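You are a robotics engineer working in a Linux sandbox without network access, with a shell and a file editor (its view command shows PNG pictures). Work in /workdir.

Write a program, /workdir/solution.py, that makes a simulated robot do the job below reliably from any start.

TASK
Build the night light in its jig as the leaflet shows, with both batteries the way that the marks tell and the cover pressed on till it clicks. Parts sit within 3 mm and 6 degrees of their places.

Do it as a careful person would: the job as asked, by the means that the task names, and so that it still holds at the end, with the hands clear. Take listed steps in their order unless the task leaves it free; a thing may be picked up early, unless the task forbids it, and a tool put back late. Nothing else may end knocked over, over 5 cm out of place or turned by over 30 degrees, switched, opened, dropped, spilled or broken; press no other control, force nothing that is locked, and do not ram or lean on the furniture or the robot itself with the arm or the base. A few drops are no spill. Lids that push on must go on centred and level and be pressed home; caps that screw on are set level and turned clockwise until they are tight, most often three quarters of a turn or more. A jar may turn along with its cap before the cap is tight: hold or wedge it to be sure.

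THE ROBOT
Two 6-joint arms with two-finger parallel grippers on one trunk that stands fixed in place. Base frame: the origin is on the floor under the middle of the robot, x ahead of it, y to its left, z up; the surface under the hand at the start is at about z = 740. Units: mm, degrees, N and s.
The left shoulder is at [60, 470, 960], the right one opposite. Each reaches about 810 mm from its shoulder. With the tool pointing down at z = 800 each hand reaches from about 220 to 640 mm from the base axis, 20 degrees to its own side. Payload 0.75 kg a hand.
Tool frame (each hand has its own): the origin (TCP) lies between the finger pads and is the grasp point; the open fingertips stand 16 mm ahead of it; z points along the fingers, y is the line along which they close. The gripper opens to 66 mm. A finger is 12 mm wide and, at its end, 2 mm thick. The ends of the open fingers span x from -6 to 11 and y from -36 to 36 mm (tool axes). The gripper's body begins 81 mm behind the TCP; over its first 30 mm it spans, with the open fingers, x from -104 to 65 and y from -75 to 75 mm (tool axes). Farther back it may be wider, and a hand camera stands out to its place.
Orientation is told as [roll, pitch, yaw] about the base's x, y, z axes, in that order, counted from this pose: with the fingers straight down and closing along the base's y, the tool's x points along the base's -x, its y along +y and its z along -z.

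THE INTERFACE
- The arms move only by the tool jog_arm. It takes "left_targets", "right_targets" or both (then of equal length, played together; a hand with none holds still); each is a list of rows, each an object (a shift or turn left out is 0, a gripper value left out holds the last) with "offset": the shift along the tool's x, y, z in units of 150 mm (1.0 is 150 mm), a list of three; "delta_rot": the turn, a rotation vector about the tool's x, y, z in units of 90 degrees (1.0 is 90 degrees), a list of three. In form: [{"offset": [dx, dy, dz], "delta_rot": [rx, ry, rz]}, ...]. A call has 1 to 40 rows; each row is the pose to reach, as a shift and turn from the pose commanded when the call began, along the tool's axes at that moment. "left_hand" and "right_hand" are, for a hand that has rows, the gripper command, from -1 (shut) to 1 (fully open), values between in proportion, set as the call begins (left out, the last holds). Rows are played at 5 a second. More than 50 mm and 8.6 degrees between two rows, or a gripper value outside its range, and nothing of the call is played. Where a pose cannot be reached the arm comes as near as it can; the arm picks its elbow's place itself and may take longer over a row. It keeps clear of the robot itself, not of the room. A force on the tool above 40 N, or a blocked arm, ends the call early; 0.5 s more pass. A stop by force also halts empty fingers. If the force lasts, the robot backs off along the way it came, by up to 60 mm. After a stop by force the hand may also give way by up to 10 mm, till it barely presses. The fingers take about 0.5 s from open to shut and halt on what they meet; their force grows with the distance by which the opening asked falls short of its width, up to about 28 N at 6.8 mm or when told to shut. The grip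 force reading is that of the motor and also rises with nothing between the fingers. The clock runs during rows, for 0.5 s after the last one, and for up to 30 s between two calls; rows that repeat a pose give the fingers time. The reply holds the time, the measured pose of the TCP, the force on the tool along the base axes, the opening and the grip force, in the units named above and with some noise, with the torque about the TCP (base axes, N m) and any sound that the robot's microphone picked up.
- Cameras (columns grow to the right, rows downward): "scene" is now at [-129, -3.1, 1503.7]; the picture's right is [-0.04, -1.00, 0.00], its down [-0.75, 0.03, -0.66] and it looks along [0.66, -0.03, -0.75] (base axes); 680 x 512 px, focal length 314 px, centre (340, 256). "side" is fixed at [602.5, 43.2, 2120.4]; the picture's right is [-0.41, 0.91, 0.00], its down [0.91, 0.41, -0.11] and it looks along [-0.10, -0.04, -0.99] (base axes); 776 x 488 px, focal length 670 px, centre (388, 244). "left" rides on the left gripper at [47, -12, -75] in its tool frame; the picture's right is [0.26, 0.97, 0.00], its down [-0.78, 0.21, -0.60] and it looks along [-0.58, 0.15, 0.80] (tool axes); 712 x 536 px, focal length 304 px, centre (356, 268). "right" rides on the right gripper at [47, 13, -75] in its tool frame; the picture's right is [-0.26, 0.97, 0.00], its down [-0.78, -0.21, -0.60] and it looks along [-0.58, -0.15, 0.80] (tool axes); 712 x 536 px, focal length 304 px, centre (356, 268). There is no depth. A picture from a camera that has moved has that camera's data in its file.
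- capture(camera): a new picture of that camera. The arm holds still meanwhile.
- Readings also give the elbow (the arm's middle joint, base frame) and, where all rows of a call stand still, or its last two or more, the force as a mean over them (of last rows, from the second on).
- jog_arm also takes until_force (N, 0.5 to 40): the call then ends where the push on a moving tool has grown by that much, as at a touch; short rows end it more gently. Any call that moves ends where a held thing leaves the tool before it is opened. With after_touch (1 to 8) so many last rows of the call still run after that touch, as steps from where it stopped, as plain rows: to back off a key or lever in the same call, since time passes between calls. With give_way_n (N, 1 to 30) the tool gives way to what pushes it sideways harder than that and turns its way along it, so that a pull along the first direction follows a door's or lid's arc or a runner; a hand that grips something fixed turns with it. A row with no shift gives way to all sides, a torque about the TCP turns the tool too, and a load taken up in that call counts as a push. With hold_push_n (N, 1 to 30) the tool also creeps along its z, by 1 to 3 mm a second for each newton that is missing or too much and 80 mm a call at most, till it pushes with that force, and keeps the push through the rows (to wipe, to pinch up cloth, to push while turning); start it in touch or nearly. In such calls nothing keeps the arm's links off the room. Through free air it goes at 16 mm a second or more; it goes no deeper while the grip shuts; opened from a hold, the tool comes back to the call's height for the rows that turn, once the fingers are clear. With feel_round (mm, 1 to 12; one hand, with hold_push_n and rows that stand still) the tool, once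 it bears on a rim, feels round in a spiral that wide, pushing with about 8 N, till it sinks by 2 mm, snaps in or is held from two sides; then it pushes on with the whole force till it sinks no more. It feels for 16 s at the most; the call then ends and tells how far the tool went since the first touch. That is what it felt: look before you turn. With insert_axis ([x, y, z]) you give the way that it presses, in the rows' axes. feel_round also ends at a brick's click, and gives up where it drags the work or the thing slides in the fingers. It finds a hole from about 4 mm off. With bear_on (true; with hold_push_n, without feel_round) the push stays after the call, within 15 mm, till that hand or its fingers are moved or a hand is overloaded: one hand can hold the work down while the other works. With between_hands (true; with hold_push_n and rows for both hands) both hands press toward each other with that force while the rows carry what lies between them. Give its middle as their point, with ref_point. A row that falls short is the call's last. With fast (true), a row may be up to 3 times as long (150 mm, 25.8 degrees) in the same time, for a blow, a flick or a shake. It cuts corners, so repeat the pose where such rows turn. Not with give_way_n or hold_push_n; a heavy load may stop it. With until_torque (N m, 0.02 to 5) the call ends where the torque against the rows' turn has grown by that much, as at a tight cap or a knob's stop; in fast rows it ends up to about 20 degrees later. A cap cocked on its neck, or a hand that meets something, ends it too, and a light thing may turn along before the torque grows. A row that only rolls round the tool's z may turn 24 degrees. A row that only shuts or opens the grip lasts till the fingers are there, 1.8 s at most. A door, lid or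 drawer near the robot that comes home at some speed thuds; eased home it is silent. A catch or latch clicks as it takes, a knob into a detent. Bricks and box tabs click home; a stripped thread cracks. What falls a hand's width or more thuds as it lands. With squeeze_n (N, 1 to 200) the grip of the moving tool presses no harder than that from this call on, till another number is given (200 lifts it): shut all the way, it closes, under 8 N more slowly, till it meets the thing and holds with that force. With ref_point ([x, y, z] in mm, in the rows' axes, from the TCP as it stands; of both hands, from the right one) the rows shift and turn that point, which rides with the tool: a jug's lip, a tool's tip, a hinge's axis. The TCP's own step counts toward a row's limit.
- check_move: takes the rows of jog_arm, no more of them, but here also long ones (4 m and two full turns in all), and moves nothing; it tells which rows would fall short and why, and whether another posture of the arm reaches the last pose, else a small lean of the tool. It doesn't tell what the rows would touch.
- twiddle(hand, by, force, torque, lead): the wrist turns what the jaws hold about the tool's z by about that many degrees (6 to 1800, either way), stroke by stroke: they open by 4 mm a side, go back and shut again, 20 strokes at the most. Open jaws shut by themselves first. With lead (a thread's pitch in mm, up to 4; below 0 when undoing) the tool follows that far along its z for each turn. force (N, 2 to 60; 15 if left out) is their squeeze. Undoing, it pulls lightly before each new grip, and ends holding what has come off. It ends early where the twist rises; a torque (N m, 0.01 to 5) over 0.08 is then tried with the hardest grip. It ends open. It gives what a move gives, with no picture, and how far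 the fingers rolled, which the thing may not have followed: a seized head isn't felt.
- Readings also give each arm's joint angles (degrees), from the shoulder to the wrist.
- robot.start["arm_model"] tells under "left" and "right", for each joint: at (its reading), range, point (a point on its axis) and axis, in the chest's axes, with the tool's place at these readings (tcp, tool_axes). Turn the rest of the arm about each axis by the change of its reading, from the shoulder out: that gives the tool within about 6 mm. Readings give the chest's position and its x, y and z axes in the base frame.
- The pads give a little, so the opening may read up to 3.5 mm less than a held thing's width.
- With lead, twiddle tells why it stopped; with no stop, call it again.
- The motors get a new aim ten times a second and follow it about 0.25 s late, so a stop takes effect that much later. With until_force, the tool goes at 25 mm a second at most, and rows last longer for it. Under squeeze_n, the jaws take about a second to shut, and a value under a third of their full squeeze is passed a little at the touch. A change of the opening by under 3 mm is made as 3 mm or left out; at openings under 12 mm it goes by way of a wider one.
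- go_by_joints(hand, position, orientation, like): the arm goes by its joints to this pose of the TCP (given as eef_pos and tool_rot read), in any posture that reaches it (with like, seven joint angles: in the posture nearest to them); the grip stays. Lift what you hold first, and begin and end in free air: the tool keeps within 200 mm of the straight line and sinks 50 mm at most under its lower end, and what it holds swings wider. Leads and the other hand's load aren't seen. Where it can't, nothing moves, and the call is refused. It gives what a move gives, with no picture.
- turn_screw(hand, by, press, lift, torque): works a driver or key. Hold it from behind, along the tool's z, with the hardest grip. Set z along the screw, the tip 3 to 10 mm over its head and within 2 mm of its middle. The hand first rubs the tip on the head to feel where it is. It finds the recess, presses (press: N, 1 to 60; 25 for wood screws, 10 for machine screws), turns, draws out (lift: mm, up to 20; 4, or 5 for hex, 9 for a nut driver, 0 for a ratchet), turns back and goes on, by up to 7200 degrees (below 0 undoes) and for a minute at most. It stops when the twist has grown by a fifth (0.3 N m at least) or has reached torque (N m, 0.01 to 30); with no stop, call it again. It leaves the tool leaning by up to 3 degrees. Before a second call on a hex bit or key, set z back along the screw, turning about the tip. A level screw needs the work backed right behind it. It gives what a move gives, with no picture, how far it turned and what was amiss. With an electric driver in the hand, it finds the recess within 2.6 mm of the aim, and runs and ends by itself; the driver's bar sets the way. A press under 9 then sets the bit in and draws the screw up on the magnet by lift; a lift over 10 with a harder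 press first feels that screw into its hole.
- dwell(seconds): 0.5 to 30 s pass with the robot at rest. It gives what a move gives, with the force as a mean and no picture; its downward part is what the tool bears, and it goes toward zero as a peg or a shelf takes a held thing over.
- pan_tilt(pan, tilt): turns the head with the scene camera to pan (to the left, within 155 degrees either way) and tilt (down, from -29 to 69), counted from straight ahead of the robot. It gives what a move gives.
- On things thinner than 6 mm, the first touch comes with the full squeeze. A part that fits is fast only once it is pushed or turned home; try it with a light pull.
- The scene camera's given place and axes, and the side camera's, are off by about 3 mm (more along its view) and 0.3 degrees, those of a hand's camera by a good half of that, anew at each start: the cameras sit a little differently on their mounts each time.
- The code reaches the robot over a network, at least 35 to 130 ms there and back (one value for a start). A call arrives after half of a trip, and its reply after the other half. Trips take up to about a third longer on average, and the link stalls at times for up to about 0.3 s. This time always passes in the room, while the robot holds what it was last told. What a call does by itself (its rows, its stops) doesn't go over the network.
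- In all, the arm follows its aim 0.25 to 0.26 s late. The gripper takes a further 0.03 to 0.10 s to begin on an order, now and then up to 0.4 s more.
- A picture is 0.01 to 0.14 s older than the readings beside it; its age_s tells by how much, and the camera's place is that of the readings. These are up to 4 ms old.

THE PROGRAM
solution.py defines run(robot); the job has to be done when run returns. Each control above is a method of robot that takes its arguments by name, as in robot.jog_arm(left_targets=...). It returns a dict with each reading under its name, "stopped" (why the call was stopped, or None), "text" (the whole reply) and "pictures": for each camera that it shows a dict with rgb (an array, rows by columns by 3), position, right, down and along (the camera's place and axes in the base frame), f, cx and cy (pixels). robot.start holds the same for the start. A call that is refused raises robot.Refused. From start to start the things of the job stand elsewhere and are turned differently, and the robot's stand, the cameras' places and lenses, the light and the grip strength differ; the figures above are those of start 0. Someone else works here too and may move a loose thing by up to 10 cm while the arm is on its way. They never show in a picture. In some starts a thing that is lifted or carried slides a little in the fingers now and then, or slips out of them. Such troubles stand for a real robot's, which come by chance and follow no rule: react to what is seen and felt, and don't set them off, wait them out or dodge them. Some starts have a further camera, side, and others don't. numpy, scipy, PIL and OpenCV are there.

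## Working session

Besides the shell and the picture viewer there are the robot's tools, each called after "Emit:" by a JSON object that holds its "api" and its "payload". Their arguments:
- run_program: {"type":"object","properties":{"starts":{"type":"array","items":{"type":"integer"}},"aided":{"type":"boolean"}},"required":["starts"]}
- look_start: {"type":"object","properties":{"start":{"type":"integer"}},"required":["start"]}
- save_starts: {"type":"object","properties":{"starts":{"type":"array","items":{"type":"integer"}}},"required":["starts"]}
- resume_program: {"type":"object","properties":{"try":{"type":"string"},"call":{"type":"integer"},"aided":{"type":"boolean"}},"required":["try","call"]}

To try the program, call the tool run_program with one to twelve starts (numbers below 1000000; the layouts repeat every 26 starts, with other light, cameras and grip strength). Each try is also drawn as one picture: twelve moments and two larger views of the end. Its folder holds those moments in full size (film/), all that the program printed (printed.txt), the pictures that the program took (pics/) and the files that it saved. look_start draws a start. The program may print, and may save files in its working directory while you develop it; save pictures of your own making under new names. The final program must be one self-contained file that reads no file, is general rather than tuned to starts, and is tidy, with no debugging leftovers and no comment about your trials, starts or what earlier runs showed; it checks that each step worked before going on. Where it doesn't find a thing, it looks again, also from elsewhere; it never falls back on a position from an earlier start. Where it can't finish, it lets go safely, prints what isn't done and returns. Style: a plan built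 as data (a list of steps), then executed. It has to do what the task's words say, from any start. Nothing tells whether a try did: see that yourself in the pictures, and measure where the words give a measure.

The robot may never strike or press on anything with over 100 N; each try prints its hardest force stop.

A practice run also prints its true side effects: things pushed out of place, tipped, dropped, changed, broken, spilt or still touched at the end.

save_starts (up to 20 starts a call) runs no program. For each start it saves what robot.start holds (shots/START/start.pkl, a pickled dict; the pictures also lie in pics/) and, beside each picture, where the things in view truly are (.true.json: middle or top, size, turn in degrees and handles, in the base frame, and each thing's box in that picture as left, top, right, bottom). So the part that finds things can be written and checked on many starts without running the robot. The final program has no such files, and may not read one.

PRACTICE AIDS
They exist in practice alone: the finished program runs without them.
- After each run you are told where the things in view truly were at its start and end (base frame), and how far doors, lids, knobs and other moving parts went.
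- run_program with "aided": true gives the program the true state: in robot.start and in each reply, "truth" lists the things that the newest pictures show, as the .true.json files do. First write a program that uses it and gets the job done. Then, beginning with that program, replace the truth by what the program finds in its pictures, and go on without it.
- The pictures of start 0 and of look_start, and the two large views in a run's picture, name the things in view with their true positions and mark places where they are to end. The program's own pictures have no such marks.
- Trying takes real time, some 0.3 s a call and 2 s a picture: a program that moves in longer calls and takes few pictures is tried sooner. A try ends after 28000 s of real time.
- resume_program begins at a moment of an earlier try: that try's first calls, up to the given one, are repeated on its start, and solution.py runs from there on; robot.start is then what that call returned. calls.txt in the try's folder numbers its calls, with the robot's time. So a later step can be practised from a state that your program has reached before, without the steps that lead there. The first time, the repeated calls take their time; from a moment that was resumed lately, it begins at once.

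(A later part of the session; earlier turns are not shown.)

```bash
cd /workdir && cat src/i_builder.py
```

```text
# ---------------------------------------------------------------- the job

SEATS = {**{name: ("jig", placed(bay, 0, 25)) for name, bay in zip(BATTERIES, BAYS)},
         "light bar": ("jig", placed(0, 0, 33)), "cover": ("jig", placed(0, 0, 13.8)),
         **{name: ("cover", placed(0, y, 42.4 - TAB_DEPTH)) for name, y in zip(PANES, (-12, 0, 12))}}
IN_SEAT = spread(0.5, 0.5, 0.3, 0.3, 0.2, 0.3)
LOOSE_PARTS = ("cover", "light bar") + BATTERIES
HEAD_POSES = ((0, 49), (18, 42), (-18, 42))
JIG_VIEWS = (((0.5, -0.6, -1), 260), ((0.7, -0.2, -0.9), 200), ((0.2, -0.5, -1), 170))
SCAN_SPOTS = ((400, 120), (400, 340), (640, 340), (640, 120))
FEELERS = [(0, 0)] * 3 + [(0, 0.6), (0, -0.6), (0.8, 0), (-0.8, 0), (0, 1.1), (0, -1.1), (0, 0)]
ROUNDS = 20


class Builder:
    """The actions of the plan. Each does what is next for its aim, and returns True once it has checked that."""

    def __init__(self, robot):
        self.arms = Arms(robot)
        self.kinds, self.belief = make_kinds(), Belief(self.arms)
        self.eyes = Eyes(self.arms, self.belief, self.kinds)
        self.planner = Planner(self.eyes)
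        self.hands = Hands(self.planner)
        self.seats, self.reds = dict(SEATS), np.zeros(len(BAYS))
        self.carry, self.last_side, self.clicked = None, "left", set()
        self.touches, self.nudges = Counter(), Counter()

    def carry_out(self, action, *details):
        """Repeats an action till it has worked; gives what went wrong last if it never does."""
        reason = "it would not stay in place"
        for _ in range(ROUNDS):
            try:
                self.steady()
                if action(self, *details):
                    return None
            except Trouble as trouble:
                reason = str(trouble)
                self.planner.shun(self.last_side)
        return reason

    def steady(self):
        """Takes up the arms again after a stop, and notices a part that has left the fingers."""
        for side in SIDES:
            if self.arms[side].aim is None:
                self.arms.relax(side)
        self.eyes.update()
        if self.carry and not self.gripped(self.carry):
            name = self.carry.name
            self.release(None)
            self.belief.loosen(name, loose_doubt(name))

    # -------------------------------- getting ready

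    def make_way(self):
        for side in sorted(SIDES, key=lambda side: -SIDES[side] * self.belief.pose(side)[1, 3]):
            self.arms.go(side, PARKED)
        return all(np.abs(self.arms[side].joints - PARKED).max() < 8 for side in SIDES)

    def survey(self, names):
        """Looks for things with the head camera, from several sides if need be."""
        for pan, tilt in HEAD_POSES:
            if missing := [name for name in names if name not in self.belief.local]:
                self.arms.call("pan_tilt", pan=pan, tilt=tilt)
                self.eyes.survey(missing)

    def take_stock(self):
        self.survey(FIXTURES + ("leaflet",) + LOOSE_PARTS)
        if any(name not in self.belief.local for name in FIXTURES):
            raise Trouble("the jig, the tray or the rack is not in sight")
        found = [name for name in BATTERIES if name in self.belief.local]
        for name, pose in zip(found, sorted(map(self.belief.pose, found), key=lambda pose: -pose[1, 3])):
            self.belief.put(name, pose, loose_doubt(name))
        return True

    def study_jig(self, side):
        """Learns an arm's errors from pictures of its own fingers and of the jig, and reads the marks in the bays."""
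        for gap in (44, 66):
            self.hands.grip(side, gap)
            self.eyes.track(self.eyes.capture(side), side, f"{side} hand")
        sightings = 0
        for towards, distance in JIG_VIEWS:
            if sightings < 2 or np.abs(self.reds).min() < 0.15:
                self.hands.watch(side, apply(self.belief.pose("jig"), 18 * Z), towards * np.array([1, SIDES[side], 1]), distance)
                if self.eyes.look(side, "jig"):
                    sightings += 1
                    self.reds += [self.eyes.redness(side, bay + MARK_REACH) - self.eyes.redness(side, bay - MARK_REACH)
                                  for bay in BAYS]
        self.hands.park(side)
        if sightings < 2 or np.abs(self.reds).min() < 0.15:
            raise Trouble("the jig and its marks could not be made out")
        for name, red in zip(BATTERIES, self.reds):
            self.seats[name] = "jig", SEATS[name][1] @ swing(2, 0 if red > 0 else 180)
        return True

    # -------------------------------- finding a part

    def look_down(self, point, distance, lean=0.3):
        """Takes the camera of a near hand over a point; gives that hand."""
        side = self.last_side if abs(point[1]) < 60 else "left" if point[1] > 0 else "right"
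        outward = unit((point - SHOULDER * [1, SIDES[side], 1]) * [1, 1, 0])
        self.hands.watch(side, point, lean * outward - Z, distance)
        return side

    def inspect(self, name):
        """Looks at a part from close by, and checks that its loose neighbours still lie where they did."""
        if name not in self.belief.local:
            return False
        if name in PANES:
            side = self.look_down(apply(self.belief.pose(name), 45 * Z), 190, 0.9)
            return self.eyes.look(side, "cover", name)
        side = self.look_down(self.belief.pose(name)[:3, 3], 180)
        seen = self.eyes.look(side, name)
        for other in LOOSE_PARTS:
            if other != name and other in self.belief.local and self.belief.parent[other] is None:
                pose = self.belief.pose(other)
                if self.eyes.track(self.eyes.view, side, other) is False and not self.eyes.search(side, other):
                    self.belief.put(other, pose, loose_doubt(other))
        return seen or self.eyes.search(side, name) and self.eyes.look(side, name)

    def guesses(self, name):
        """Puts a missing part at one likely place after another: a pane in its slots, others where the cameras find them."""
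        if name in PANES:
            for base, place in (("rack", self.eyes.slots[name]), self.seats[name]):
                self.belief.put(name, place, IN_SLOT, base)
                yield
            return
        self.eyes.forget(name)
        self.survey((name,))
        yield
        for place in self.eyes.spare_leads[name]:
            self.belief.put(name, place, loose_doubt(name))
            yield
        for sign, (x, y) in product(SIDES.values(), SCAN_SPOTS):
            side = self.look_down(np.array([x, sign * y, TABLE_TOP]), 300)
            self.eyes.look(side)
            self.eyes.search(side, name)
            yield

    def tell_ends(self, name):
        """Has each hand in turn look at a battery, till it is plain which end is the white one."""
        axis, _, _, point = self.belief.pose(name)[:3].T
        for side in sorted(SIDES, key=lambda side: SIDES[side] * point[1]):
            if self.eyes.votes.get(name, 0) < 0.1:
                self.hands.watch(side, point, axis * np.sign(axis @ (point - SHOULDER * [1, SIDES[side], 1])) - 1.5 * Z, 200)
                self.eyes.look(side, name)

    def on_seat(self, name):
        over, beside = self.misfit(name, self.target(*self.seats[name]))
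        return over < self.kinds[name].caught and beside < self.kinds[name].astray

    def locate(self, name):
        """Tells whether a part can be found. If it was set on its seat and isn't seen there at once, a closer look decides."""
        base = self.belief.parent[name] if name in self.belief.local else None
        if base and base == self.seats[name][0]:
            if self.look_both(base, name) and self.on_seat(name):
                return True
            self.belief.put(name, self.seats[name][1], loose_doubt(name) / 2, base)
        if self.inspect(name):
            return True
        self.withdraw()
        return any(self.inspect(name) for _ in self.guesses(name))

    def look_both(self, base, name):
        """Tracks a part and what it is set on, first with the watching hand; tells whether either camera saw it."""
        return any([self.eyes.look(side, base, name) for side in (OTHER[self.last_side], self.last_side)])

    def target(self, base, place):
        return self.belief.pose(base) @ place

    def misfit(self, name, goal):
        """How far the worse end of a part lies over a pose, and how far beside it."""
        ends = np.outer((-1, 1), self.kinds[name].hull[-1].corners[:, 0].max() * X)
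        here, there = apply(self.belief.pose(name), ends), apply(goal, ends)
        offsets = min([here - there, here - there[::-1]][:1 + self.kinds[name].two_ended], key=np.linalg.norm)
        return offsets[:, 2].max(), np.linalg.norm(offsets[:, :2], axis=1).max()

    # -------------------------------- handling a part

    def gripped(self, carry):
        widest = carry.width / (1 - carry.grip[2, 1] ** 2) + 2.5
        return carry.width - min(5, 0.7 * carry.width) < self.arms[carry.side].gap < widest

    def line_up(self, side, node, goal, rises, look):
        """Comes down toward a goal in stages, and looks before each."""
        for rise in rises:
            look()
            self.hands.come(side, node, raised(goal(), rise))
            self.hands.trim(side, node, goal(), 0.7)

    def reach(self, side, name, grip, gap, rises):
        """Brings the fingers down to a pose on a part that lies still, and gives how far over it they stay.

        A pane shows only its edge from there, so its slot is watched.
        """
        hand, planned = f"{side} hand", self.belief.pose(name)

        def goal():
            return self.belief.pose(name) @ grip

        def look():
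            if name in PANES:
                self.eyes.look(side, self.belief.parent[name])
            elif self.eyes.look(side, name) is False or max(apart(planned, self.belief.pose(name))) > 8:
                self.hands.rise(side, 25)
                raise Trouble(f"the {name} is not where it was")

        self.last_side = side
        self.hands.grip(side, gap)
        self.hands.travel(side, self.hands.posture_for(side, hand, raised(goal(), self.kinds[name].headroom)))
        self.line_up(side, hand, goal, rises, look)
        self.hands.come(side, hand, raised(goal(), 0.5), rises[-1] - 1)
        self.hands.sink(side, hand, goal())
        return self.hands.height(hand, goal())

    def pick(self, carry):
        name, side, headroom = carry.name, carry.side, self.kinds[carry.name].headroom
        arrived = self.reach(side, name, carry.stance @ carry.grip, carry.opening, (headroom - 9, headroom - 9, 6)) < 3.2
        if arrived:
            self.hands.grip(side, 0)
        if not (arrived and self.gripped(carry)):
            self.hands.grip(side, carry.opening)
            self.hands.rise(side, headroom)
            self.belief.loosen(name, loose_doubt(name))
            raise Trouble(f"the fingers missed the {name}")
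        self.carry, self.touches[name] = carry, 0
        self.eyes.take_hold(side, name)
        if name in PANES:
            self.ease(carry)
        self.lift(carry)

    def ease(self, carry):
        """Moves a pane that was tilted for the pick a third of the way back, so that it does not wedge in its slot."""
        back = (carry.source @ (carry.grip - carry.stance @ carry.grip))[:3, 3] / 3
        self.hands.slide(carry.side, carry.side, frame(back) @ self.hands.wished(carry.side, carry.side))

    def lift(self, carry):
        """Draws the part in the hand straight up. If it binds, the arm eases and tries again; if it sticks, it is let go."""
        top = raised(self.belief.pose(carry.name), self.kinds[carry.name].headroom)
        for _ in range(2):
            try:
                return self.hands.rise(carry.side, -self.hands.height(carry.name, top))
            except Trouble:
                self.steady()
                if not self.carry:
                    raise
        self.release(None)
        raise Trouble(f"the {carry.name} sticks")

    def release(self, parent):
        """Opens the fingers and draws them off; the part is then taken to rest on the parent."""
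        carry = self.carry
        self.hands.grip(carry.side, release_gap(max(carry.width, self.arms[carry.side].gap)))
        self.eyes.let_go(carry.name, parent)
        self.carry = None
        self.hands.rise(carry.side, self.kinds[carry.name].headroom)

    def bring(self):
        """Carries the part in the hand over its place; gives the stance in which it is to be put there."""
        name, side, target = self.carry.name, self.carry.side, self.target(self.carry.base, self.carry.place)
        put = self.planner.put(self.carry, target)
        if not put:
            raise Trouble(f"the {name} can't be put down as it is held")
        above, backs = raised(target @ put[1], self.kinds[name].headroom), np.linspace(0, self.kinds[name].standoff, 5)
        postures = np.array([self.hands.posture_for(side, name, above @ frame(back * Y)) for back in backs])
        self.hands.travel(side, postures[np.argmin(self.planner.strain(side, postures, LEEWAY) - backs / 2)])
        self.belief.loosen(name, pad_doubt(self.belief.local[name], SLID) / 4)
        return put[1]

    def lay_down(self):
        name, side, goal = self.carry.name, self.carry.side, self.carry.place @ self.bring()
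        self.eyes.look(side, name)
        goal[:2, 3] += np.clip(self.belief.pose(name)[:2, 3] - goal[:2, 3], -12, 12)
        self.hands.come(side, name, raised(goal, 2), 14)
        self.hands.sink(side, name, raised(goal, -8))
        self.release(None)

    def insert(self):
        """Sets the part in the hand lightly on its place, again and again till the guides have it, and lets it go."""
        name, side, base = self.carry.name, self.carry.side, self.carry.base
        kind, stance, clicks = self.kinds[name], self.bring(), self.arms.clicks

        def goal():
            return self.target(base, self.carry.place) @ stance

        def look():
            if not self.look_both(base, name) and base != "rack":
                self.belief.loosen(name, pad_doubt(self.belief.local[name], SLID))
                raise Trouble(f"the {name} can't be seen in the hand")

        avoid = [shape for rise in (0, kind.headroom) for shape in
                 self.planner.arm_as_obstacle(side, self.hands.posture_for(side, name, raised(goal(), rise)))]
        self.hands.watch(OTHER[side], goal()[:3, 3] + kind.entry * Z, kind.sight * np.array([1, SIDES[side], 1]), 200, avoid)
        if self.misfit(name, goal())[1] > 30:
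            stance = self.bring()
        self.line_up(side, name, goal, (kind.headroom - 9, kind.entry + 7), look)
        look()
        for x, y in FEELERS:
            aim = goal() @ frame((x, y, 0))
            self.hands.come(side, name, raised(aim, kind.entry - 3))
            self.hands.sink(side, name, aim)
            if self.arms.clicks > clicks:
                break
            self.hands.trim(side, name, aim, 0.4)
            self.belief.loosen(f"{side} hand", HAND_PLAY)
            self.belief.loosen(name, pad_doubt(self.belief.local[name], PINCHED) / 2)
            look()
            if self.misfit(name, goal())[0] < kind.caught:
                break
        else:
            raise Trouble(f"the {name} does not go into its place")
        if kind.forces and (self.arms.clicks > clicks or self.arms.push_till_click(side, kind.forces[0])):
            self.clicked.add(name)
        self.release(base)

    def set_aside(self):
        """Gives the part in the hand another place to go to: a pane's slot in the rack, or a free part of the table."""
        carry = self.carry
        if carry.name in PANES:
            carry.base, carry.place = self.seats[carry.name] if carry.base == "rack" else ("rack", self.eyes.slots[carry.name])
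        else:
            carry.base, carry.place = None, self.planner.nearest_rest(carry)

    def deliver(self):
        """Puts the part in the hand where it is bound. After a setback it is lifted clear, and after two set aside."""
        carry = self.carry
        try:
            self.insert() if carry.base else self.lay_down()
        except Trouble:
            self.steady()
            if self.carry:
                over, beside = self.misfit(carry.name, self.target(carry.base, carry.place))
                if beside < 30 and over < self.kinds[carry.name].headroom:
                    self.hands.rise(carry.side, self.kinds[carry.name].headroom - over)
                carry.setbacks += 1
                if carry.setbacks % 2 == 0:
                    self.set_aside()
            raise

    def press(self, name):
        """Presses a part home with the fingertips."""
        self.touches[name] += 1
        if touch := self.planner.touch(name, self.last_side):
            side, grip, gap = touch
            clicks = self.arms.clicks
            self.reach(side, name, grip, gap, (16, 8))
            if self.arms.clicks > clicks or self.arms.push_till_click(side, self.kinds[name].forces[1]):
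                self.clicked.add(name)
            self.hands.rise(side, self.kinds[name].headroom)
            self.belief.loosen(name, 4 * LET_GO)

    def lean(self, name):
        """Which way a pane, which has some play in its slot, is out of plumb: 1 to the front, -1 to the back, or 0."""
        base, place = self.seats[name]
        self.belief.put(name, place, IN_SLOT, base)
        seen = self.eyes.look(OTHER[self.last_side], base, name) or self.inspect(name)
        roll = to_twist(inv(place) @ self.belief.local[name])[3]
        return np.sign(roll) if seen and abs(roll) > 1.5 else 0

    def stand_up(self, name, lean):
        """Closes the fingers loosely round the top of a pane and opens them again, each time 1 mm farther against its lean."""
        base, place = self.seats[name]
        self.touches[name] += 1
        self.nudges[name] += lean
        self.belief.put(name, place @ frame(self.nudges[name] * Y), IN_SLOT, base)
        if touch := self.planner.touch(name, self.last_side):
            side, grip, gap = touch
            self.reach(side, name, grip, gap, (24, 16, 8))
            for width in (5, gap):
                self.hands.grip(side, width)
            self.hands.rise(side, self.kinds[name].headroom)
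        self.belief.put(name, place, IN_SLOT, base)

    def choose_carry(self, name):
        """The next carry for a part, or for another one that lies in its way. A pane's lean in the rack yields to the fingers."""
        if self.belief.parent[name] == "rack":
            self.belief.put(name, self.eyes.slots[name], IN_SLOT, "rack")
        if carry := self.planner.first_carry(name, self.target(*self.seats[name])):
            if carry.place is None:
                carry.base, carry.place = self.seats[name]
            return carry
        for other in LOOSE_PARTS:
            if other in self.belief.local and other not in (name, *self.eyes.fixed) and self.planner.in_the_way(name, other):
                if carry := self.locate(other) and self.planner.relay(other, self.target(*self.seats[other])):
                    return carry
        self.eyes.forget(name)
        raise Trouble(f"neither hand can take the {name} to its seat")

    def turn_up(self, name):
        """Looks whether a missing part lies on its face, and takes it up to tip it over."""
        upturned = f"upturned {name}"
        if upturned not in self.kinds or not self.locate(upturned):
            raise Trouble(f"the {name} is nowhere to be seen")
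        if not (carry := self.planner.clear_off(upturned)):
            raise Trouble(f"neither hand can turn the {name} over")
        self.pick(carry)

    def seat(self, name):
        """Takes a part one stage nearer to its seat. It is there once it has clicked or is seen there."""
        kind, (base, place) = self.kinds[name], self.seats[name]
        if self.carry:
            self.deliver()
            return False
        if name not in self.clicked:
            self.eyes.forget(f"upturned {name}")
            if not self.locate(name):
                self.turn_up(name)
                return False
            if kind.forces and self.on_seat(name) and self.touches[name] < 2:
                self.press(name)
                return False
            if not self.on_seat(name) or self.misfit(name, self.target(base, place))[0] > (1.5 if kind.forces else 3):
                if name in BATTERIES:
                    self.tell_ends(name)
                self.pick(self.choose_carry(name))
                return False
            if name in PANES and self.touches[name] < 7 and (lean := self.lean(name)):
                self.stand_up(name, lean)
                return False
        self.belief.put(name, place, IN_SLOT if name in PANES else IN_SEAT, base)
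        self.eyes.fixed.add(name)
        return True

    # -------------------------------- ending

    def put_away(self):
        if self.carry:
            if self.carry.base not in (None, "rack"):
                self.set_aside()
            self.deliver()
        return not self.carry

    def let_down(self):
        """Lowers what is still in the hand till something bears it, and lets it go."""
        if self.carry:
            pose = self.belief.pose(self.carry.name)
            self.hands.sink(self.carry.side, self.carry.name, raised(pose, TABLE_TOP - pose[2, 3]))
            self.release(None)
        return True

    def withdraw(self):
        for side in (OTHER[self.last_side], self.last_side):
            self.hands.park(side)
        return True


PLAN = [("move the arms out of the head camera's view", Builder.make_way),
        ("find the things on the table", Builder.take_stock),
        ("study the jig with the left hand", Builder.study_jig, "left"),
        ("study the jig with the right hand", Builder.study_jig, "right"),
        *[(f"fit the {name}", Builder.seat, name) for name in SEATS],
        ("take the hands clear", Builder.withdraw)]
RETREAT = [Builder.put_away, Builder.let_down, Builder.withdraw]


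def run(robot):
    builder = Builder(robot)
    for index, (_, action, *details) in enumerate(PLAN):
        if reason := builder.carry_out(action, *details):
            for last_action in RETREAT:
                builder.carry_out(last_action)
            print(f"Stopped because {reason}. Not done: " + "; ".join(step[0] for step in PLAN[index:]))
            return
    print("The night light is built.")
```

```bash
cd /workdir && cat src/h_hands.py src/d_arms.py
```

```text
# ---------------------------------------------------------------- moving

def line(start, end, pace):
    """Poses from start (left out) to end, at most pace mm or pace / 3 degrees apart."""
    twist = to_twist(inv(start) @ end)
    shares = np.linspace(0, 1, int(np.abs(twist * [1, 1, 1, 3, 3, 3]).max() / pace) + 2)[1:]
    return [start @ from_twist(share * twist) for share in shares]


class Hands:
    """Moves the hands, and what they hold, to poses in the belief. A node is any frame that rides on an arm."""

    def __init__(self, planner):
        self.planner, self.eyes, self.arms, self.belief = planner, planner.eyes, planner.arms, planner.belief

    def posture_for(self, side, node, pose):
        """The true posture that brings a node to a pose."""
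        return joints_for(side, pose @ self.belief.relative(node, side))

    def wished(self, side, node):
        """Where a node was last sent."""
        arm = self.arms[side]
        return tool_at(side, arm.sent - arm.trim + self.belief.local[side]) @ self.belief.relative(side, node)

    def height(self, node, goal):
        return self.belief.pose(node)[2, 3] - goal[2, 3]

    def follow(self, side, postures, calm=0):
        self.arms.follow(side, postures - self.belief.local[side], calm)
        self.eyes.update()

    def grip(self, side, gap):
        if gap == 0 or abs(self.arms[side].gap - gap) > 1.5:
            self.arms.grip(side, gap)
            self.eyes.update()

    def travel(self, side, posture, alone=False):
        """Goes through free air; if there is no way, it first rises and then sends the other arm off."""
        remedies = [lambda: self.rise(side, 30)] + [lambda: self.park(OTHER[side], True)] * (not alone)
        while (way := self.planner.route(side, posture, self.arms[side].gap)) is None:
            if not remedies:
                raise Trouble(f"the {side} arm has no free way")
            remedies.pop()()
        self.arms[side].trim = np.zeros(6)
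        self.follow(side, way)

    def park(self, side, alone=False):
        if np.abs(self.arms[side].joints - PARKED).max() > 8:
            self.travel(side, PARKED, alone)

    def watch(self, side, point, towards, distance, avoid=()):
        """Takes an empty hand to where its camera looks at a point, if there is such a place, and opens it wide."""
        posture = self.planner.viewpoint(side, point, towards, distance, self.planner.obstacles() + list(avoid))
        if posture is not None:
            self.travel(side, posture)
            self.grip(side, 66)

    def slide(self, side, node, goal, pace=4.0):
        self.follow(side, self.posture_for(side, node, np.array(line(self.wished(side, node), goal, pace))))

    def rise(self, side, height):
        start = self.wished(side, side)
        poses = line(start, raised(start, height / 3), 3) + line(raised(start, height / 3), raised(start, height), 8)
        self.follow(side, self.posture_for(side, side, np.array(poses)))

    def come(self, side, node, goal, drop=9.0):
        """Comes straight down onto a pose from drop above it; so the joints' friction always acts the same way."""
        start, top = self.wished(side, node), raised(goal, drop)
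        if apart(start, goal)[1] > 15 or self.planner.strain(side, self.posture_for(side, node, goal), 1.4 * LEEWAY) > 60:
            raise Trouble(f"the {side} arm can't get there from where it stands")
        lifted, descent = raised(start, max(top[2, 3] - start[2, 3], 0)), line(top, goal, 2.3)
        poses = line(start, lifted, 5) + line(lifted, top, 5) + [top] + descent
        self.follow(side, self.posture_for(side, node, np.array(poses)), len(descent))

    def trim(self, side, node, goal, share):
        """Takes up a share of how far a node lies beside a pose, for the next moves."""
        arm, level = self.arms[side], raised(goal, self.height(node, goal))
        trim = arm.trim + share * (self.posture_for(side, node, level) - self.planner.posture(side))
        arm.trim = trim / max(np.abs(trim).max() / 1.5, 1)

    def sink(self, side, node, goal):
        """Lowers a node till it is at a pose, or till something holds it up."""
        lag = 0.0
        while (height := self.height(node, goal)) > 0.7 and lag < 5:
            step = np.clip(height + 0.5, 2, 4)
            self.slide(side, node, raised(self.wished(side, node), -step), 2.3)
            gain = height - self.height(node, goal)
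            lag = lag + step - gain if gain < step / 2 else 0.0


# ---------------------------------------------------------------- the arms

SIDES = {"left": 1, "right": -1}
OTHER = {"left": "right", "right": "left"}
SHOULDER = np.array([60.0, 470.0, 960.0])
UPPER_ARM, FOREARM, HAND = np.array([60.0, 0.0, 300.0]), 300.0, 199.7
UPPER_LENGTH, BEND = np.linalg.norm(UPPER_ARM), np.degrees(np.arctan2(UPPER_ARM[0], UPPER_ARM[2]))
JOINT_AXES = (2, 1, 1, 2, 1, 2)
LINKS = [frame(shift) for shift in (0 * Z, UPPER_ARM, FOREARM * Z, 0 * Z, 0 * Z, HAND * Z)]
LOWEST = np.array([-120, -100, BEND + 8, -150, 10, -174])
HIGHEST = np.array([120, 69.8, 170, 150, 125, 174])
FRICTION = np.array([0.22, 0.72, 0.28, 0.16, 0.12, 0.2])
EASING = np.array([0.5, 1, 1, 0.5, 1, 0.5])
TOOL_DOWN = np.diag([-1.0, 1.0, -1.0])
PARKED = np.array([0.0, 0.0, 95.0, 0.0, 85.0, 0.0])


class Trouble(Exception):
    """A step went wrong in a way that a fresh try may mend."""


def joint_signs(side):
    return np.array([-SIDES[side], 1, 1, -SIDES[side], 1, -SIDES[side]])


def links(side, joints):
    """The frame of each joint and, last, of the tool."""
    pose, frames = frame(SHOULDER * [1, SIDES[side], 1]), []
    for axis, angle, link in zip(JOINT_AXES, np.moveaxis(joints * joint_signs(side), -1, 0), LINKS):
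        frames.append(pose @ swing(axis, angle))
        pose = frames[-1] @ link
    return frames + [pose]


def tool_at(side, joints):
    return links(side, joints)[-1]


def joint_slopes(side, joints, pose):
    """The twist of a frame that rides on the tool, for one degree of each joint."""
    back = inv(pose)
    return np.array([adjoint(back @ link)[:, 3 + axis] for link, axis in zip(links(side, joints), JOINT_AXES)]).T \
        * joint_signs(side)


def wrist_of(tool):
    return tool[..., :3, 3] - HAND * tool[..., :3, 2]


def joints_for(side, tool):
    """The elbow-up posture for any array of tool poses; the elbow is straight where they are out of reach."""
    x, y, z = np.moveaxis(wrist_of(tool) - SHOULDER * [1, SIDES[side], 1], -1, 0)
    cosine = (x * x + y * y + z * z - UPPER_LENGTH ** 2 - FOREARM ** 2) / (2 * UPPER_LENGTH * FOREARM)
    elbow = np.arccos(np.clip(cosine, -1, 1))
    pitch = np.arctan2(np.hypot(x, y), z) - np.arctan2(FOREARM * np.sin(elbow), UPPER_LENGTH + FOREARM * np.cos(elbow))
    azimuth, pitch, elbow = np.degrees([np.arctan2(y, x), pitch, elbow])
    rest = np.swapaxes(swing(2, azimuth) @ swing(1, pitch + elbow), -1, -2) @ tool
    wrist = np.degrees([np.arctan2(rest[..., 1, 2], rest[..., 0, 2]), np.arccos(np.clip(rest[..., 2, 2], -1, 1)),
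                        np.arctan2(rest[..., 2, 1], -rest[..., 2, 0])])
    return np.stack([azimuth, pitch - BEND, elbow + BEND, *wrist], -1) * joint_signs(side)


def strain(joints, leeway=0.0):
    """How near postures are to the joints' ends and to singular postures; infinite when too near."""
    turn_, shoulder, elbow, roll, wrist, twist = np.moveaxis(joints, -1, 0)
    nearness = np.stack([(np.abs(turn_) - 90) / 25, (shoulder - 60) / 8.5, (BEND + 36 - elbow) / 20, (elbow - 140) / 25,
                         (np.abs(roll) - 80) / 45, (40 - wrist) / 22, (wrist - 100) / 20, (np.abs(twist) - 150) / 18])
    squares = np.maximum(nearness, 0) ** 2
    return np.where(nearness.max(0) > 1 + leeway, np.inf, 3 * squares.sum(0) + 20 * squares[1] ** 3)


def sag(side, joints):
    """How far the arm's weight draws each joint beyond its command."""
    elbow, tool = (np.linalg.norm(link[:2, 3] - SHOULDER[:2] * [1, SIDES[side]]) for link in links(side, joints)[2::4])
    return np.array([0, 1.65 * tool / 665, 0.45 * (tool - elbow) / 370, 0, 0, 0])


def read_tool(reply, side):
    axes = Rotation.from_euler("xyz", reply[f"{side}_tool_rot"], degrees=True).as_matrix() @ TOOL_DOWN
    return frame(reply[f"{side}_eef_pos"], axes)


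def sharpen(side, joints, tool):
    """Joint readings refined by the finer reading of the tool's pose."""
    weights = np.array([10, 10, 10, 25, 25, 25])
    rough = tool_at(side, joints)
    slopes = weights[:, None] * joint_slopes(side, joints, rough)
    return joints + np.linalg.solve(slopes.T @ slopes + 1000 * np.eye(6), slopes.T @ (weights * to_twist(inv(rough) @ tool)))


def between(side, start, end, pace):
    """Postures from start (left out) to end, so close that the tool goes at most pace mm or pace / 4 degrees."""
    tools = tool_at(side, np.linspace(start, end, 9))
    way = np.max([apart(a, b) for a, b in zip(tools, tools[1:])], 0) * [8, 32]
    return np.linspace(start, end, int(max(*way, 4 * np.abs(end - start).max()) / pace) + 2)[1:]


FINGER_SECTIONS = ((16, -2, 8, 0.25, 1.95), (-30, -17.7, 17.5, 4.4, 21.2), (-42, -21, 28, 6, 32), (-80, -21, 28, 8, 32))
GRIPPER_BLOCKS = ((0, 0, 66, 150, -112, -81), (0, 0, 66, 80, -170, -112), (-72, 0, 80, 48, -140, -95),
                  (52, 0, 28, 50, -100, -68))


@lru_cache(maxsize=64)
def finger_solids(gap):
    rings = np.array([[(x, y + gap / 2, z) for x, y in ((x1, y0), (x1, y1), (x0, y1), (x0, y0))]
                      for z, x0, x1, y0, y1 in FINGER_SECTIONS])
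    return [Solid(rings[k] * [1, side, 1], rings[k + 1] * [1, side, 1], "finger", k == 0)
            for side in (-1, 1) for k in range(3)]


GRIPPER_BODY = [box(*block, "finger", False) for block in GRIPPER_BLOCKS]


def skin(solids, spacing):
    """Points along the edges of solids."""
    ends = np.vstack([solid.edges for solid in solids])
    points = np.vstack([np.linspace(a, b, int(np.linalg.norm(b - a) / spacing) + 2) for a, b in ends])
    return np.unique(np.round(points, 1), axis=0)


def gripper_points():
    """Points on the shut gripper, their shifts for 1 mm of opening, and the berth that each needs."""
    fingers = finger_solids(0)
    moving = np.vstack([skin(fingers[::3], 4), skin(fingers[1::3] + fingers[2::3], 14)])
    points = np.vstack([moving, skin(GRIPPER_BODY, 14), grid(range(-20, 21, 20), range(-60, 61, 15), -81)])
    shifts = np.sign(points) * Y / 2 * (np.arange(len(points)) < len(moving))[:, None]
    return points, shifts, np.interp(points[:, 2], (-80, -30, 16), (5, 2, 0))


class Arm:
    """One arm: its readings, and commands that make up for the sag and the friction of its joints.

    aim is the tool pose that the robot was last told, and sent the posture that this should lead to. trim is
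    what has to be added to a wished posture hereabouts. drag tells for each joint which way it went last.
    """

    def __init__(self, side):
        self.side, self.aim, self.sent, self.joints, self.gap = side, None, None, None, None
        self.drag, self.trim = np.zeros(6), np.zeros(6)

    def read(self, reply):
        joints = np.delete(reply[f"{self.side}_joint angles"], 2)
        self.joints = sharpen(self.side, joints, read_tool(reply, self.side))
        self.gap = reply[f"{self.side}_finger_gap"]

    def commands(self, postures, calm=0):
        """The joint commands that lead through these postures; in the last calm ones, friction holds the arm sideways."""
        commands = []
        for index, posture in enumerate(postures + self.trim):
            self.drag = np.clip(self.drag + (posture - self.sent) / (0.03 + 0.06 * FRICTION), -1, 1)
            self.drag *= EASING if index >= len(postures) - calm else 1
            self.sent = posture
            commands.append(np.clip(posture - sag(self.side, posture) + FRICTION * self.drag, LOWEST, HIGHEST))
        return commands


class Arms:
    """The robot's calls. clicks counts the clicks that it has heard."""

    def __init__(self, robot):
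        self.robot, self.arms, self.clicks = robot, {side: Arm(side) for side in SIDES}, 0
        for arm in self.arms.values():
            arm.read(robot.start)

    def __getitem__(self, side):
        return self.arms[side]

    def call(self, control, **arguments):
        try:
            reply = getattr(self.robot, control)(**arguments)
        except self.robot.Refused as refusal:
            raise Trouble(f"{control} was refused: {refusal}") from refusal
        self.clicks += any(sound in str(reply.get("heard")) for sound in ("snap", "click"))
        return reply

    def picture(self, camera):
        return self.call("capture", camera=camera)["pictures"][camera]

    def move(self, side, aim, control, **arguments):
        """Makes a call that moves an arm; aim is its commanded pose afterwards, unless the call is cut short."""
        reply = self.call(control, **arguments)
        for arm in self.arms.values():
            arm.read(reply)
        self[side].aim = None if reply["stopped"] or "commanded pose is now" in reply["text"] else aim
        if aim is not None and self[side].aim is None:
            raise Trouble(f"the {side} arm was stopped: {reply['stopped']}")

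    def go(self, side, posture):
        """Goes by the joints, through free air; this also makes the commanded pose known."""
        arm = self[side]
        arm.sent, arm.drag, arm.trim = arm.joints, np.zeros(6), np.zeros(6)
        command = arm.commands(posture[None])[0]
        aim = tool_at(side, command)
        angles = Rotation.from_matrix(aim[:3, :3] @ TOOL_DOWN).as_euler("xyz", degrees=True)
        self.move(side, aim, "go_by_joints", hand=side, position=aim[:3, 3].tolist(), orientation=angles.tolist(),
                  like=np.insert(command, 2, 0).tolist())

    def relax(self, side):
        """Takes the load off an arm where it stands."""
        self.go(side, self[side].joints)

    def jog(self, side, aims, **options):
        twists = [to_twist(inv(self[side].aim) @ aim) for aim in aims]
        rows = [{"offset": (twist[:3] / 150).tolist(), "delta_rot": (twist[3:] / 90).tolist()} for twist in twists]
        self.move(side, aims[-1], "jog_arm", **{f"{side}_targets": rows}, **options)

    def follow(self, side, postures, calm=0):
        commands = [joints_for(side, self[side].aim), *self[side].commands(postures, calm)]
        commands = np.vstack([between(side, a, b, 32) for a, b in zip(commands, commands[1:] + commands[-1:])])
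        for first in range(0, len(commands), 40):
            self.jog(side, tool_at(side, commands[first:first + 40]))

    def grip(self, side, gap):
        self.jog(side, [self[side].aim] * 3, **{f"{side}_hand": float(np.clip(gap / 33 - 1, -1, 1))})

    def push_till_click(self, side, forces):
        """Bears down ever harder, along the way in which the shoulder yields; tells whether something clicked."""
        arm, clicks = self[side], self.clicks
        axis = unit(joint_slopes(side, arm.joints, tool_at(side, arm.joints))[:3, 1])
        rows = [{"offset": [0, 0, 0], "delta_rot": [0, 0, 0]}] * 15
        for force in forces:
            if self.clicks == clicks:
                self.move(side, None, "jog_arm", **{f"{side}_targets": rows}, hold_push_n=force, insert_axis=axis.tolist())
        self.relax(side)
        return self.clicks > clicks
```

```bash
cd /workdir && cat src/b_things.py
```

```text
# ---------------------------------------------------------------- the things of the job
# Each has x along its length, -y to its front and z up from its underside (a battery: from its axis).

TABLE_TOP = 740.0
WORK_AREA = (250, 900, -520, 560)


@dataclass
class Kind:
    solids: list            # what the cameras see
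    hull: list              # what the arms keep clear of
    signs: tuple = ()       # for the search: (paint, whether it is there, points)
    yaws: tuple = ()        # the turns that the search tries
    pitch: float = 8.0      # the search's grid
    blur: float = 0.0       # detail finer than this is averaged for the search
    level: float = 0.0      # its usual height over the table
    holds: tuple = ()       # where the fingertips may go: (x, y, z, turn about z, width, cost)
    margins: tuple = ()     # how much wider than that the fingers may open: (mm, cost)
    slants: tuple = ()      # how the hand may be rolled against it for a whole carry: (degrees, cost)
    picks: tuple = ()       # how the hand may be turned against it at a pick: (poses, costs)
    puts: tuple = ()        # how it may be turned against its seat at a put
    two_ended: bool = True  # whether it is the same when turned end for end
    echoes: tuple = ()      # shifts that lay most of its pattern on itself
    sight: tuple = (0.35, 1, -0.75)  # the way from the right in which the other hand watches it go into its seat
    entry: float = 0.0      # how far over its seat it first meets the guides
    caught: float = 0.0     # how far over its seat the guides surely have it
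    astray: float = 3.5     # how far beside its seat they surely don't
    headroom: float = 0.0   # the rise that frees it from its seat, and the open fingers from it
    standoff: float = 0.0   # how far behind its seat it arrives, to be clear of its neighbour
    touches: tuple = ()     # like holds: where the fingertips may press it home or stand it upright
    tilts: tuple = ()       # like picks: how the hand may be turned for that
    forces: tuple = ()      # the forces to press it home with, through the grip and then with the fingertips


def grid(xs, ys, z):
    return np.array(list(product(xs, ys, [z])), float)


def around(length, width, z):
    """Points on the four sides of a rectangle."""
    shares = np.linspace(-0.4, 0.4, 4)
    return np.vstack([grid(shares * length, (-width / 2, width / 2), z),
                      grid((-length / 2, length / 2), shares * width, z)])


def either_way(angles):
    return [(0, 0.0)] + [(sign * angle, cost) for angle, cost in angles for sign in (-1, 1)]


def stances(rolls=(), ends=((0, 0.0),), pivot=0.0, edge=0.0):
    """Turns end for end, and rolls about the length at the height pivot, each as (degrees, cost).

    They lift the part so that a point which lies edge to its side does not sink.
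    """
    poses, costs = [], []
    for (end, end_cost), (roll, roll_cost) in product(ends, either_way(rolls)):
        poses.append(placed(0, 0, pivot + edge * np.sin(np.radians(abs(roll))), end) @ swing(0, roll) @ frame(-pivot * Z))
        costs.append(end_cost + roll_cost)
    return np.array(poses), np.array(costs)


def jig_kind():
    rim = [box(0, side * 36.73, 209.5, 16.25, 0, 12, "wood") for side in (-1, 1)]
    rim += [box(side * 95.13, 0, 19.25, 57.2, 0, 12, "wood") for side in (-1, 1)]
    chassis = [box(0, 0, 157, 43, 4, 18, "black")]
    chassis += [prism(circle(x, 0, radius), 2, 18, top, "black")
                for x in (-68, 68) for radius, top in ((5, 33), (1.9, 41.5))]
    chassis += [box(x, 0, 5.5, 13, 18, 29, "unknown", False) for x in (-57.8, 0, 57.8)]
    chassis += [box(x, y, 6, 3, 18, 25, "black", False) for x in (-48, -10, 10, 48) for y in (-8.8, 8.8)]
    signs = (("black", True, grid(np.linspace(-72, 72, 8), (-19, 19), 15)),
             ("wood", True, around(190, 74, 12)), ("wood", False, around(236, 116, 6)))
    return Kind(rim + [box(0, 0, 171, 57.2, 4, 12, "black")] + chassis,
                [box(0, 0, 210, 90, 0, 12, "wood")] + chassis, signs, FACING_ROBOT, 5)


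def tray_kind():
    board = [box(0, 0, 199.5, 229.4, 0, 8, "wood")]
    fittings = [box(x, 0, 8, 40, 8, 16, "wood", False) for x in (-40, 40)]
    fittings += [box(x, y, 6, 4, 8, 13, "wood", False) for x in (-63, -26, 26, 63) for y in (-84, -65)]
    signs = (("wood", True, around(180, 210, 8)), ("wood", False, around(222, 254, 4)))
    return Kind(board + fittings, board + fittings, signs, FACING_ROBOT, 6)


def rack_kind():
    board = [box(0, 0, 140, 179.5, 0, 17.7, "wood")]
    front, side = range(-50, 51, 25), range(-70, 71, 35)
    signs = (("wood", True, np.vstack([grid((-64, 64), side, 18), grid(front, (-90,), 5), grid(front, (-90,), 11)])),
             ("wood", False, np.vstack([grid((-85, 85), side, 6), grid(front, (-92, -96), 0)])),
             ("black", False, grid((-40, 0, 40), (-40, 0, 40), 18)))
    return Kind(board, board, signs, FACING_ROBOT, 6)


def leaflet_kind():
    def on_sheet(points):
        return np.array([(u, 0.446 * v, 0.895 * v) for u, v in points])
    stand = [prism([(-4, 0), (130, 270), (140, 270), (196, 0)], 0, -213, 213, "unknown", False)]
    ink = [(-170, 234), (-135, 222), (-100, 210), (-20, 222), (25, 208), (135, 210), (-150, 148), (-115, 138),
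           (0, 120), (0, 152), (135, 120), (135, 148), (-133, 32), (-133, 62), (-15, 44), (18, 30), (3, 75),
           (85, 48), (135, 48), (185, 48)]
    blank = [(u, v) for u in (-186, -82, -50, 52, 88, 184) for v in (118, 150)]
    blank += [(u, v) for u in (-180, -90, -50, 52) for v in (30, 60)] + [(u, 290) for u in (20, 100, 180)]
    return Kind(stand, stand, (("paper", False, on_sheet(ink)), ("paper", True, on_sheet(blank))), FACING_ROBOT)


def battery_kind():
    solids = [prism(circle(0, 0, 7, 24), 0, -25, 9, "cell"), prism(circle(0, 0, 7, 24), 0, 9, 24, "white"),
              prism(circle(0, 0, 6.4), 0, -25.02, -24.98, "unknown", False)]
    signs = (("moss", True, grid(np.linspace(-21, 5, 7), (-2, 2), 3)),
             ("moss", False, np.vstack([grid((-18, -8, 2), (-13, 13), 0), grid((-33, 17), (-3, 3), 0)])))
    holds = [(x, 0, z, 0, 14, (x / 9) ** 2 + cost) for x in range(-16, 17, 4) for z, cost in ((-4.8, 0), (-3, 1.5))]
    holds += [(0, y, z, 90, 50, 3 + abs(y) / 4 + cost) for y in (-3, 0, 3) for z, cost in ((-4.8, 0), (-3, 0.5))]
    rolls = ((6, 0.3), (12, 1.0), (18, 3), (25, 8), (33, 14))
    return Kind(solids, [prism(circle(0, 0, 7.1, 16), 0, -25, 25, "cell")], signs, tuple(range(0, 360, 10)), 2.5,
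                level=7, holds=holds, margins=((11, 0), (6, 1.5)), picks=stances(rolls, edge=2),
                puts=stances(rolls, edge=7), two_ended=False, entry=11, caught=8, headroom=30,
                touches=[(x, 0, 6.5, 0, 5, (x / 6) ** 2) for x in (-8, -4, 0, 4, 8)], tilts=stances(rolls, edge=2),
                forces=((6, 11), (8, 14, 22, 30)))


def bar_kind():
    body = [box(0, 0, 152, 36, 0, 7, "metal")]
    face = [mark(0, 0, 112.5, 32.2, 7, "white")]
    face += [mark((i - 3.5) * 13.72 - 0.4, j * 10.88, 8.1, 5.4, 7.03, "led") for i in range(8) for j in (-1, 0, 1)]
    face += [prism(circle(x, 0, 2.8), 2, 6.98, 7.02, "unknown") for x in (-68, 68)]
    signs = (("glow", True, grid(np.linspace(-46, 46, 7), (-7, 7), 7)), ("steel", True, grid((-66, 66), (-9, 0, 9), 7)),
             ("glow", False, around(134, 50, 7)))
    holds = [(x, 0, z, 0, 36, (x / 32) ** 2 + cost) for x in range(-56, 57, 8) for z, cost in ((-2, 0), (1.5, 0.5), (3.7, 20))]
    return Kind(body + face, body, signs, tuple(range(-180, 0, 6)), 4, blur=3.5, level=14, holds=holds,
                margins=((11, 0), (6, 1)), slants=((3, 1), (6, 5), (10, 12)), picks=stances(),
                puts=stances(((2, 2), (4, 9)), ((0, 0), (180, 3)), edge=18), echoes=(13.72 * X, 10.88 * Y),
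                entry=9, caught=4, headroom=28)


def upturned_bar_kind():
    """The light bar as a fall may leave it. Where the arm allows, it is put down on one end so that it tips onto its back."""
    solids = [box(0, 0, 152, 36, 0, 7, "unknown", False), mark(0, 0, 152, 36, 7.02, "zinc")]
    solids += [prism(circle(x, 0, 2.3), 2, 7, 7.08, "unknown") for x in (-68, 68)]
    signs = (("zinc", True, grid(np.linspace(-66, 66, 9), (-9, 0, 9), 7)), ("zinc", False, around(184, 64, 4)))
    puts = [(placed(0, 0, 0, end) @ frame(-76 * X) @ swing(1, -slope) @ frame((76, 0, 7)) @ swing(0, 180), slope / 5)
            for end, slope in product((0, 180), (50, 60, 70))] + [(swing(2, end), 60) for end in (0, 180)]
    return replace(bar_kind(), solids=solids, signs=signs, blur=0, level=0, echoes=(),
                   puts=tuple(map(np.array, zip(*puts))))


def cover_kind():
    body = [box(0, 0, 170, 56, 0, 42.4, "brown")]
    slots = [mark(0, y, 91.7, 4, 42.4, "slot") for y in (-12, 0, 12)]
    signs = (("walnut", True, np.vstack([grid(np.linspace(-78, 78, 5), (-21, 21), z) for z in (4, 39)])),
             ("walnut", False, np.vstack([around(236, 130, 22), around(210, 104, 22)])))
    holds = [(x, 0, z, 0, 56, (x / 36) ** 2 + cost) for x in range(-72, 73, 12) for z, cost in ((20, 0), (27, 0.7), (34, 3))]
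    touches = [(x, 0, 42.4, yaw, 12 / np.cos(np.radians(yaw)) - 1, (x / 15) ** 2 + cost)
               for x in range(-30, 31, 10) for yaw, cost in either_way(((22, 0.5), (45, 1.5)))]
    return Kind(body + slots, body, signs, tuple(range(0, 180, 6)), 6, level=3, holds=holds, margins=((10, 0),),
                slants=((4, 1.5), (8, 6), (13, 12), (18, 20), (23, 32)), picks=stances(),
                puts=stances(((2, 2), (4, 9)), ((0, 0), (180, 0)), edge=28), echoes=(12 * Y,),
                entry=4.2, caught=3.2, headroom=48, touches=touches, tilts=stances(),
                forces=((10, 17, 24, 30), (16, 24, 30, 30)))


def pane_kind(top_edge, paint):
    """A pane from its upper outline, counted from the shoulders over its tab."""
    top_edge = np.array(top_edge, float) + [0, TAB_DEPTH]
    solids = [prism(np.vstack([[[60, TAB_DEPTH], [-60, TAB_DEPTH]], top_edge]), 1, -1.5, 1.5, paint),
              prism([(-45, 0), (45, 0), (45, TAB_DEPTH), (-45, TAB_DEPTH)], 1, -1.5, 1.5, paint)]
    holds = [(x, 0, np.interp(x, *top_edge.T) - depth, 0, 3, (x / 30) ** 2 + (40 - depth) / 25)
             for x in range(-50, 51, 10) for depth in (16, 24, 32, 40) if np.interp(x, *top_edge.T) - depth > 22]
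    crest = top_edge[:, 1].max() - 14
    return Kind(solids, solids, holds=holds, margins=((42, 0), (30, 1), (17, 3)), picks=stances(((2, 0.5), (4, 2), (6, 8)), pivot=6),
                puts=stances(((2, 2), (4, 8))), two_ended=False, sight=(1, 1, -0.8),
                entry=TAB_DEPTH, caught=7, astray=6, headroom=50, standoff=10,
                touches=[(x, 0, crest, 0, 34, (x / 10) ** 2) for x in (-12, -6, 0, 6, 12)],
                tilts=stances(((4, 0.5), (8, 2), (12, 5)), pivot=crest))


FACING_ROBOT = tuple(range(-126, -53, 3))
TAB_DEPTH = 12.0
BAYS = (-29, 29)
MARK_REACH, MARK_SIDE = 17.8, 14.7
BATTERIES = ("first battery", "second battery")
PANES = ("meadow pane", "mountain pane", "sun pane")
FIXTURES = ("jig", "tray", "rack")
RACK_SLOTS = [placed(0, y, 17.7 - TAB_DEPTH) for y in (-65, 0, 65)]
ROOM = [box(600, 0, 1200, 1800, TABLE_TOP - 30, TABLE_TOP, "table", False),
        box(0, 0, 380, 1100, 0, 835, "unknown", False)]


def make_kinds():
    arc = np.radians(np.linspace(180, 0, 25))
    return {"jig": jig_kind(), "tray": tray_kind(), "rack": rack_kind(), "leaflet": leaflet_kind(),
            "light bar": bar_kind(), "upturned light bar": upturned_bar_kind(),
            "cover": cover_kind(), **dict.fromkeys(BATTERIES, battery_kind()),
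            "meadow pane": pane_kind([(x, 48.1 - 16.3 * (x / 60) ** 2) for x in range(-60, 61, 12)], "green"),
            "mountain pane": pane_kind([(-60, 42.5), (-14, 81.2), (0, 86.1), (14, 81.2), (60, 42.5)], "blue"),
            "sun pane": pane_kind(np.c_[60 * np.cos(arc), 64.2 + 60 * np.sin(arc)], "yellow")}
```

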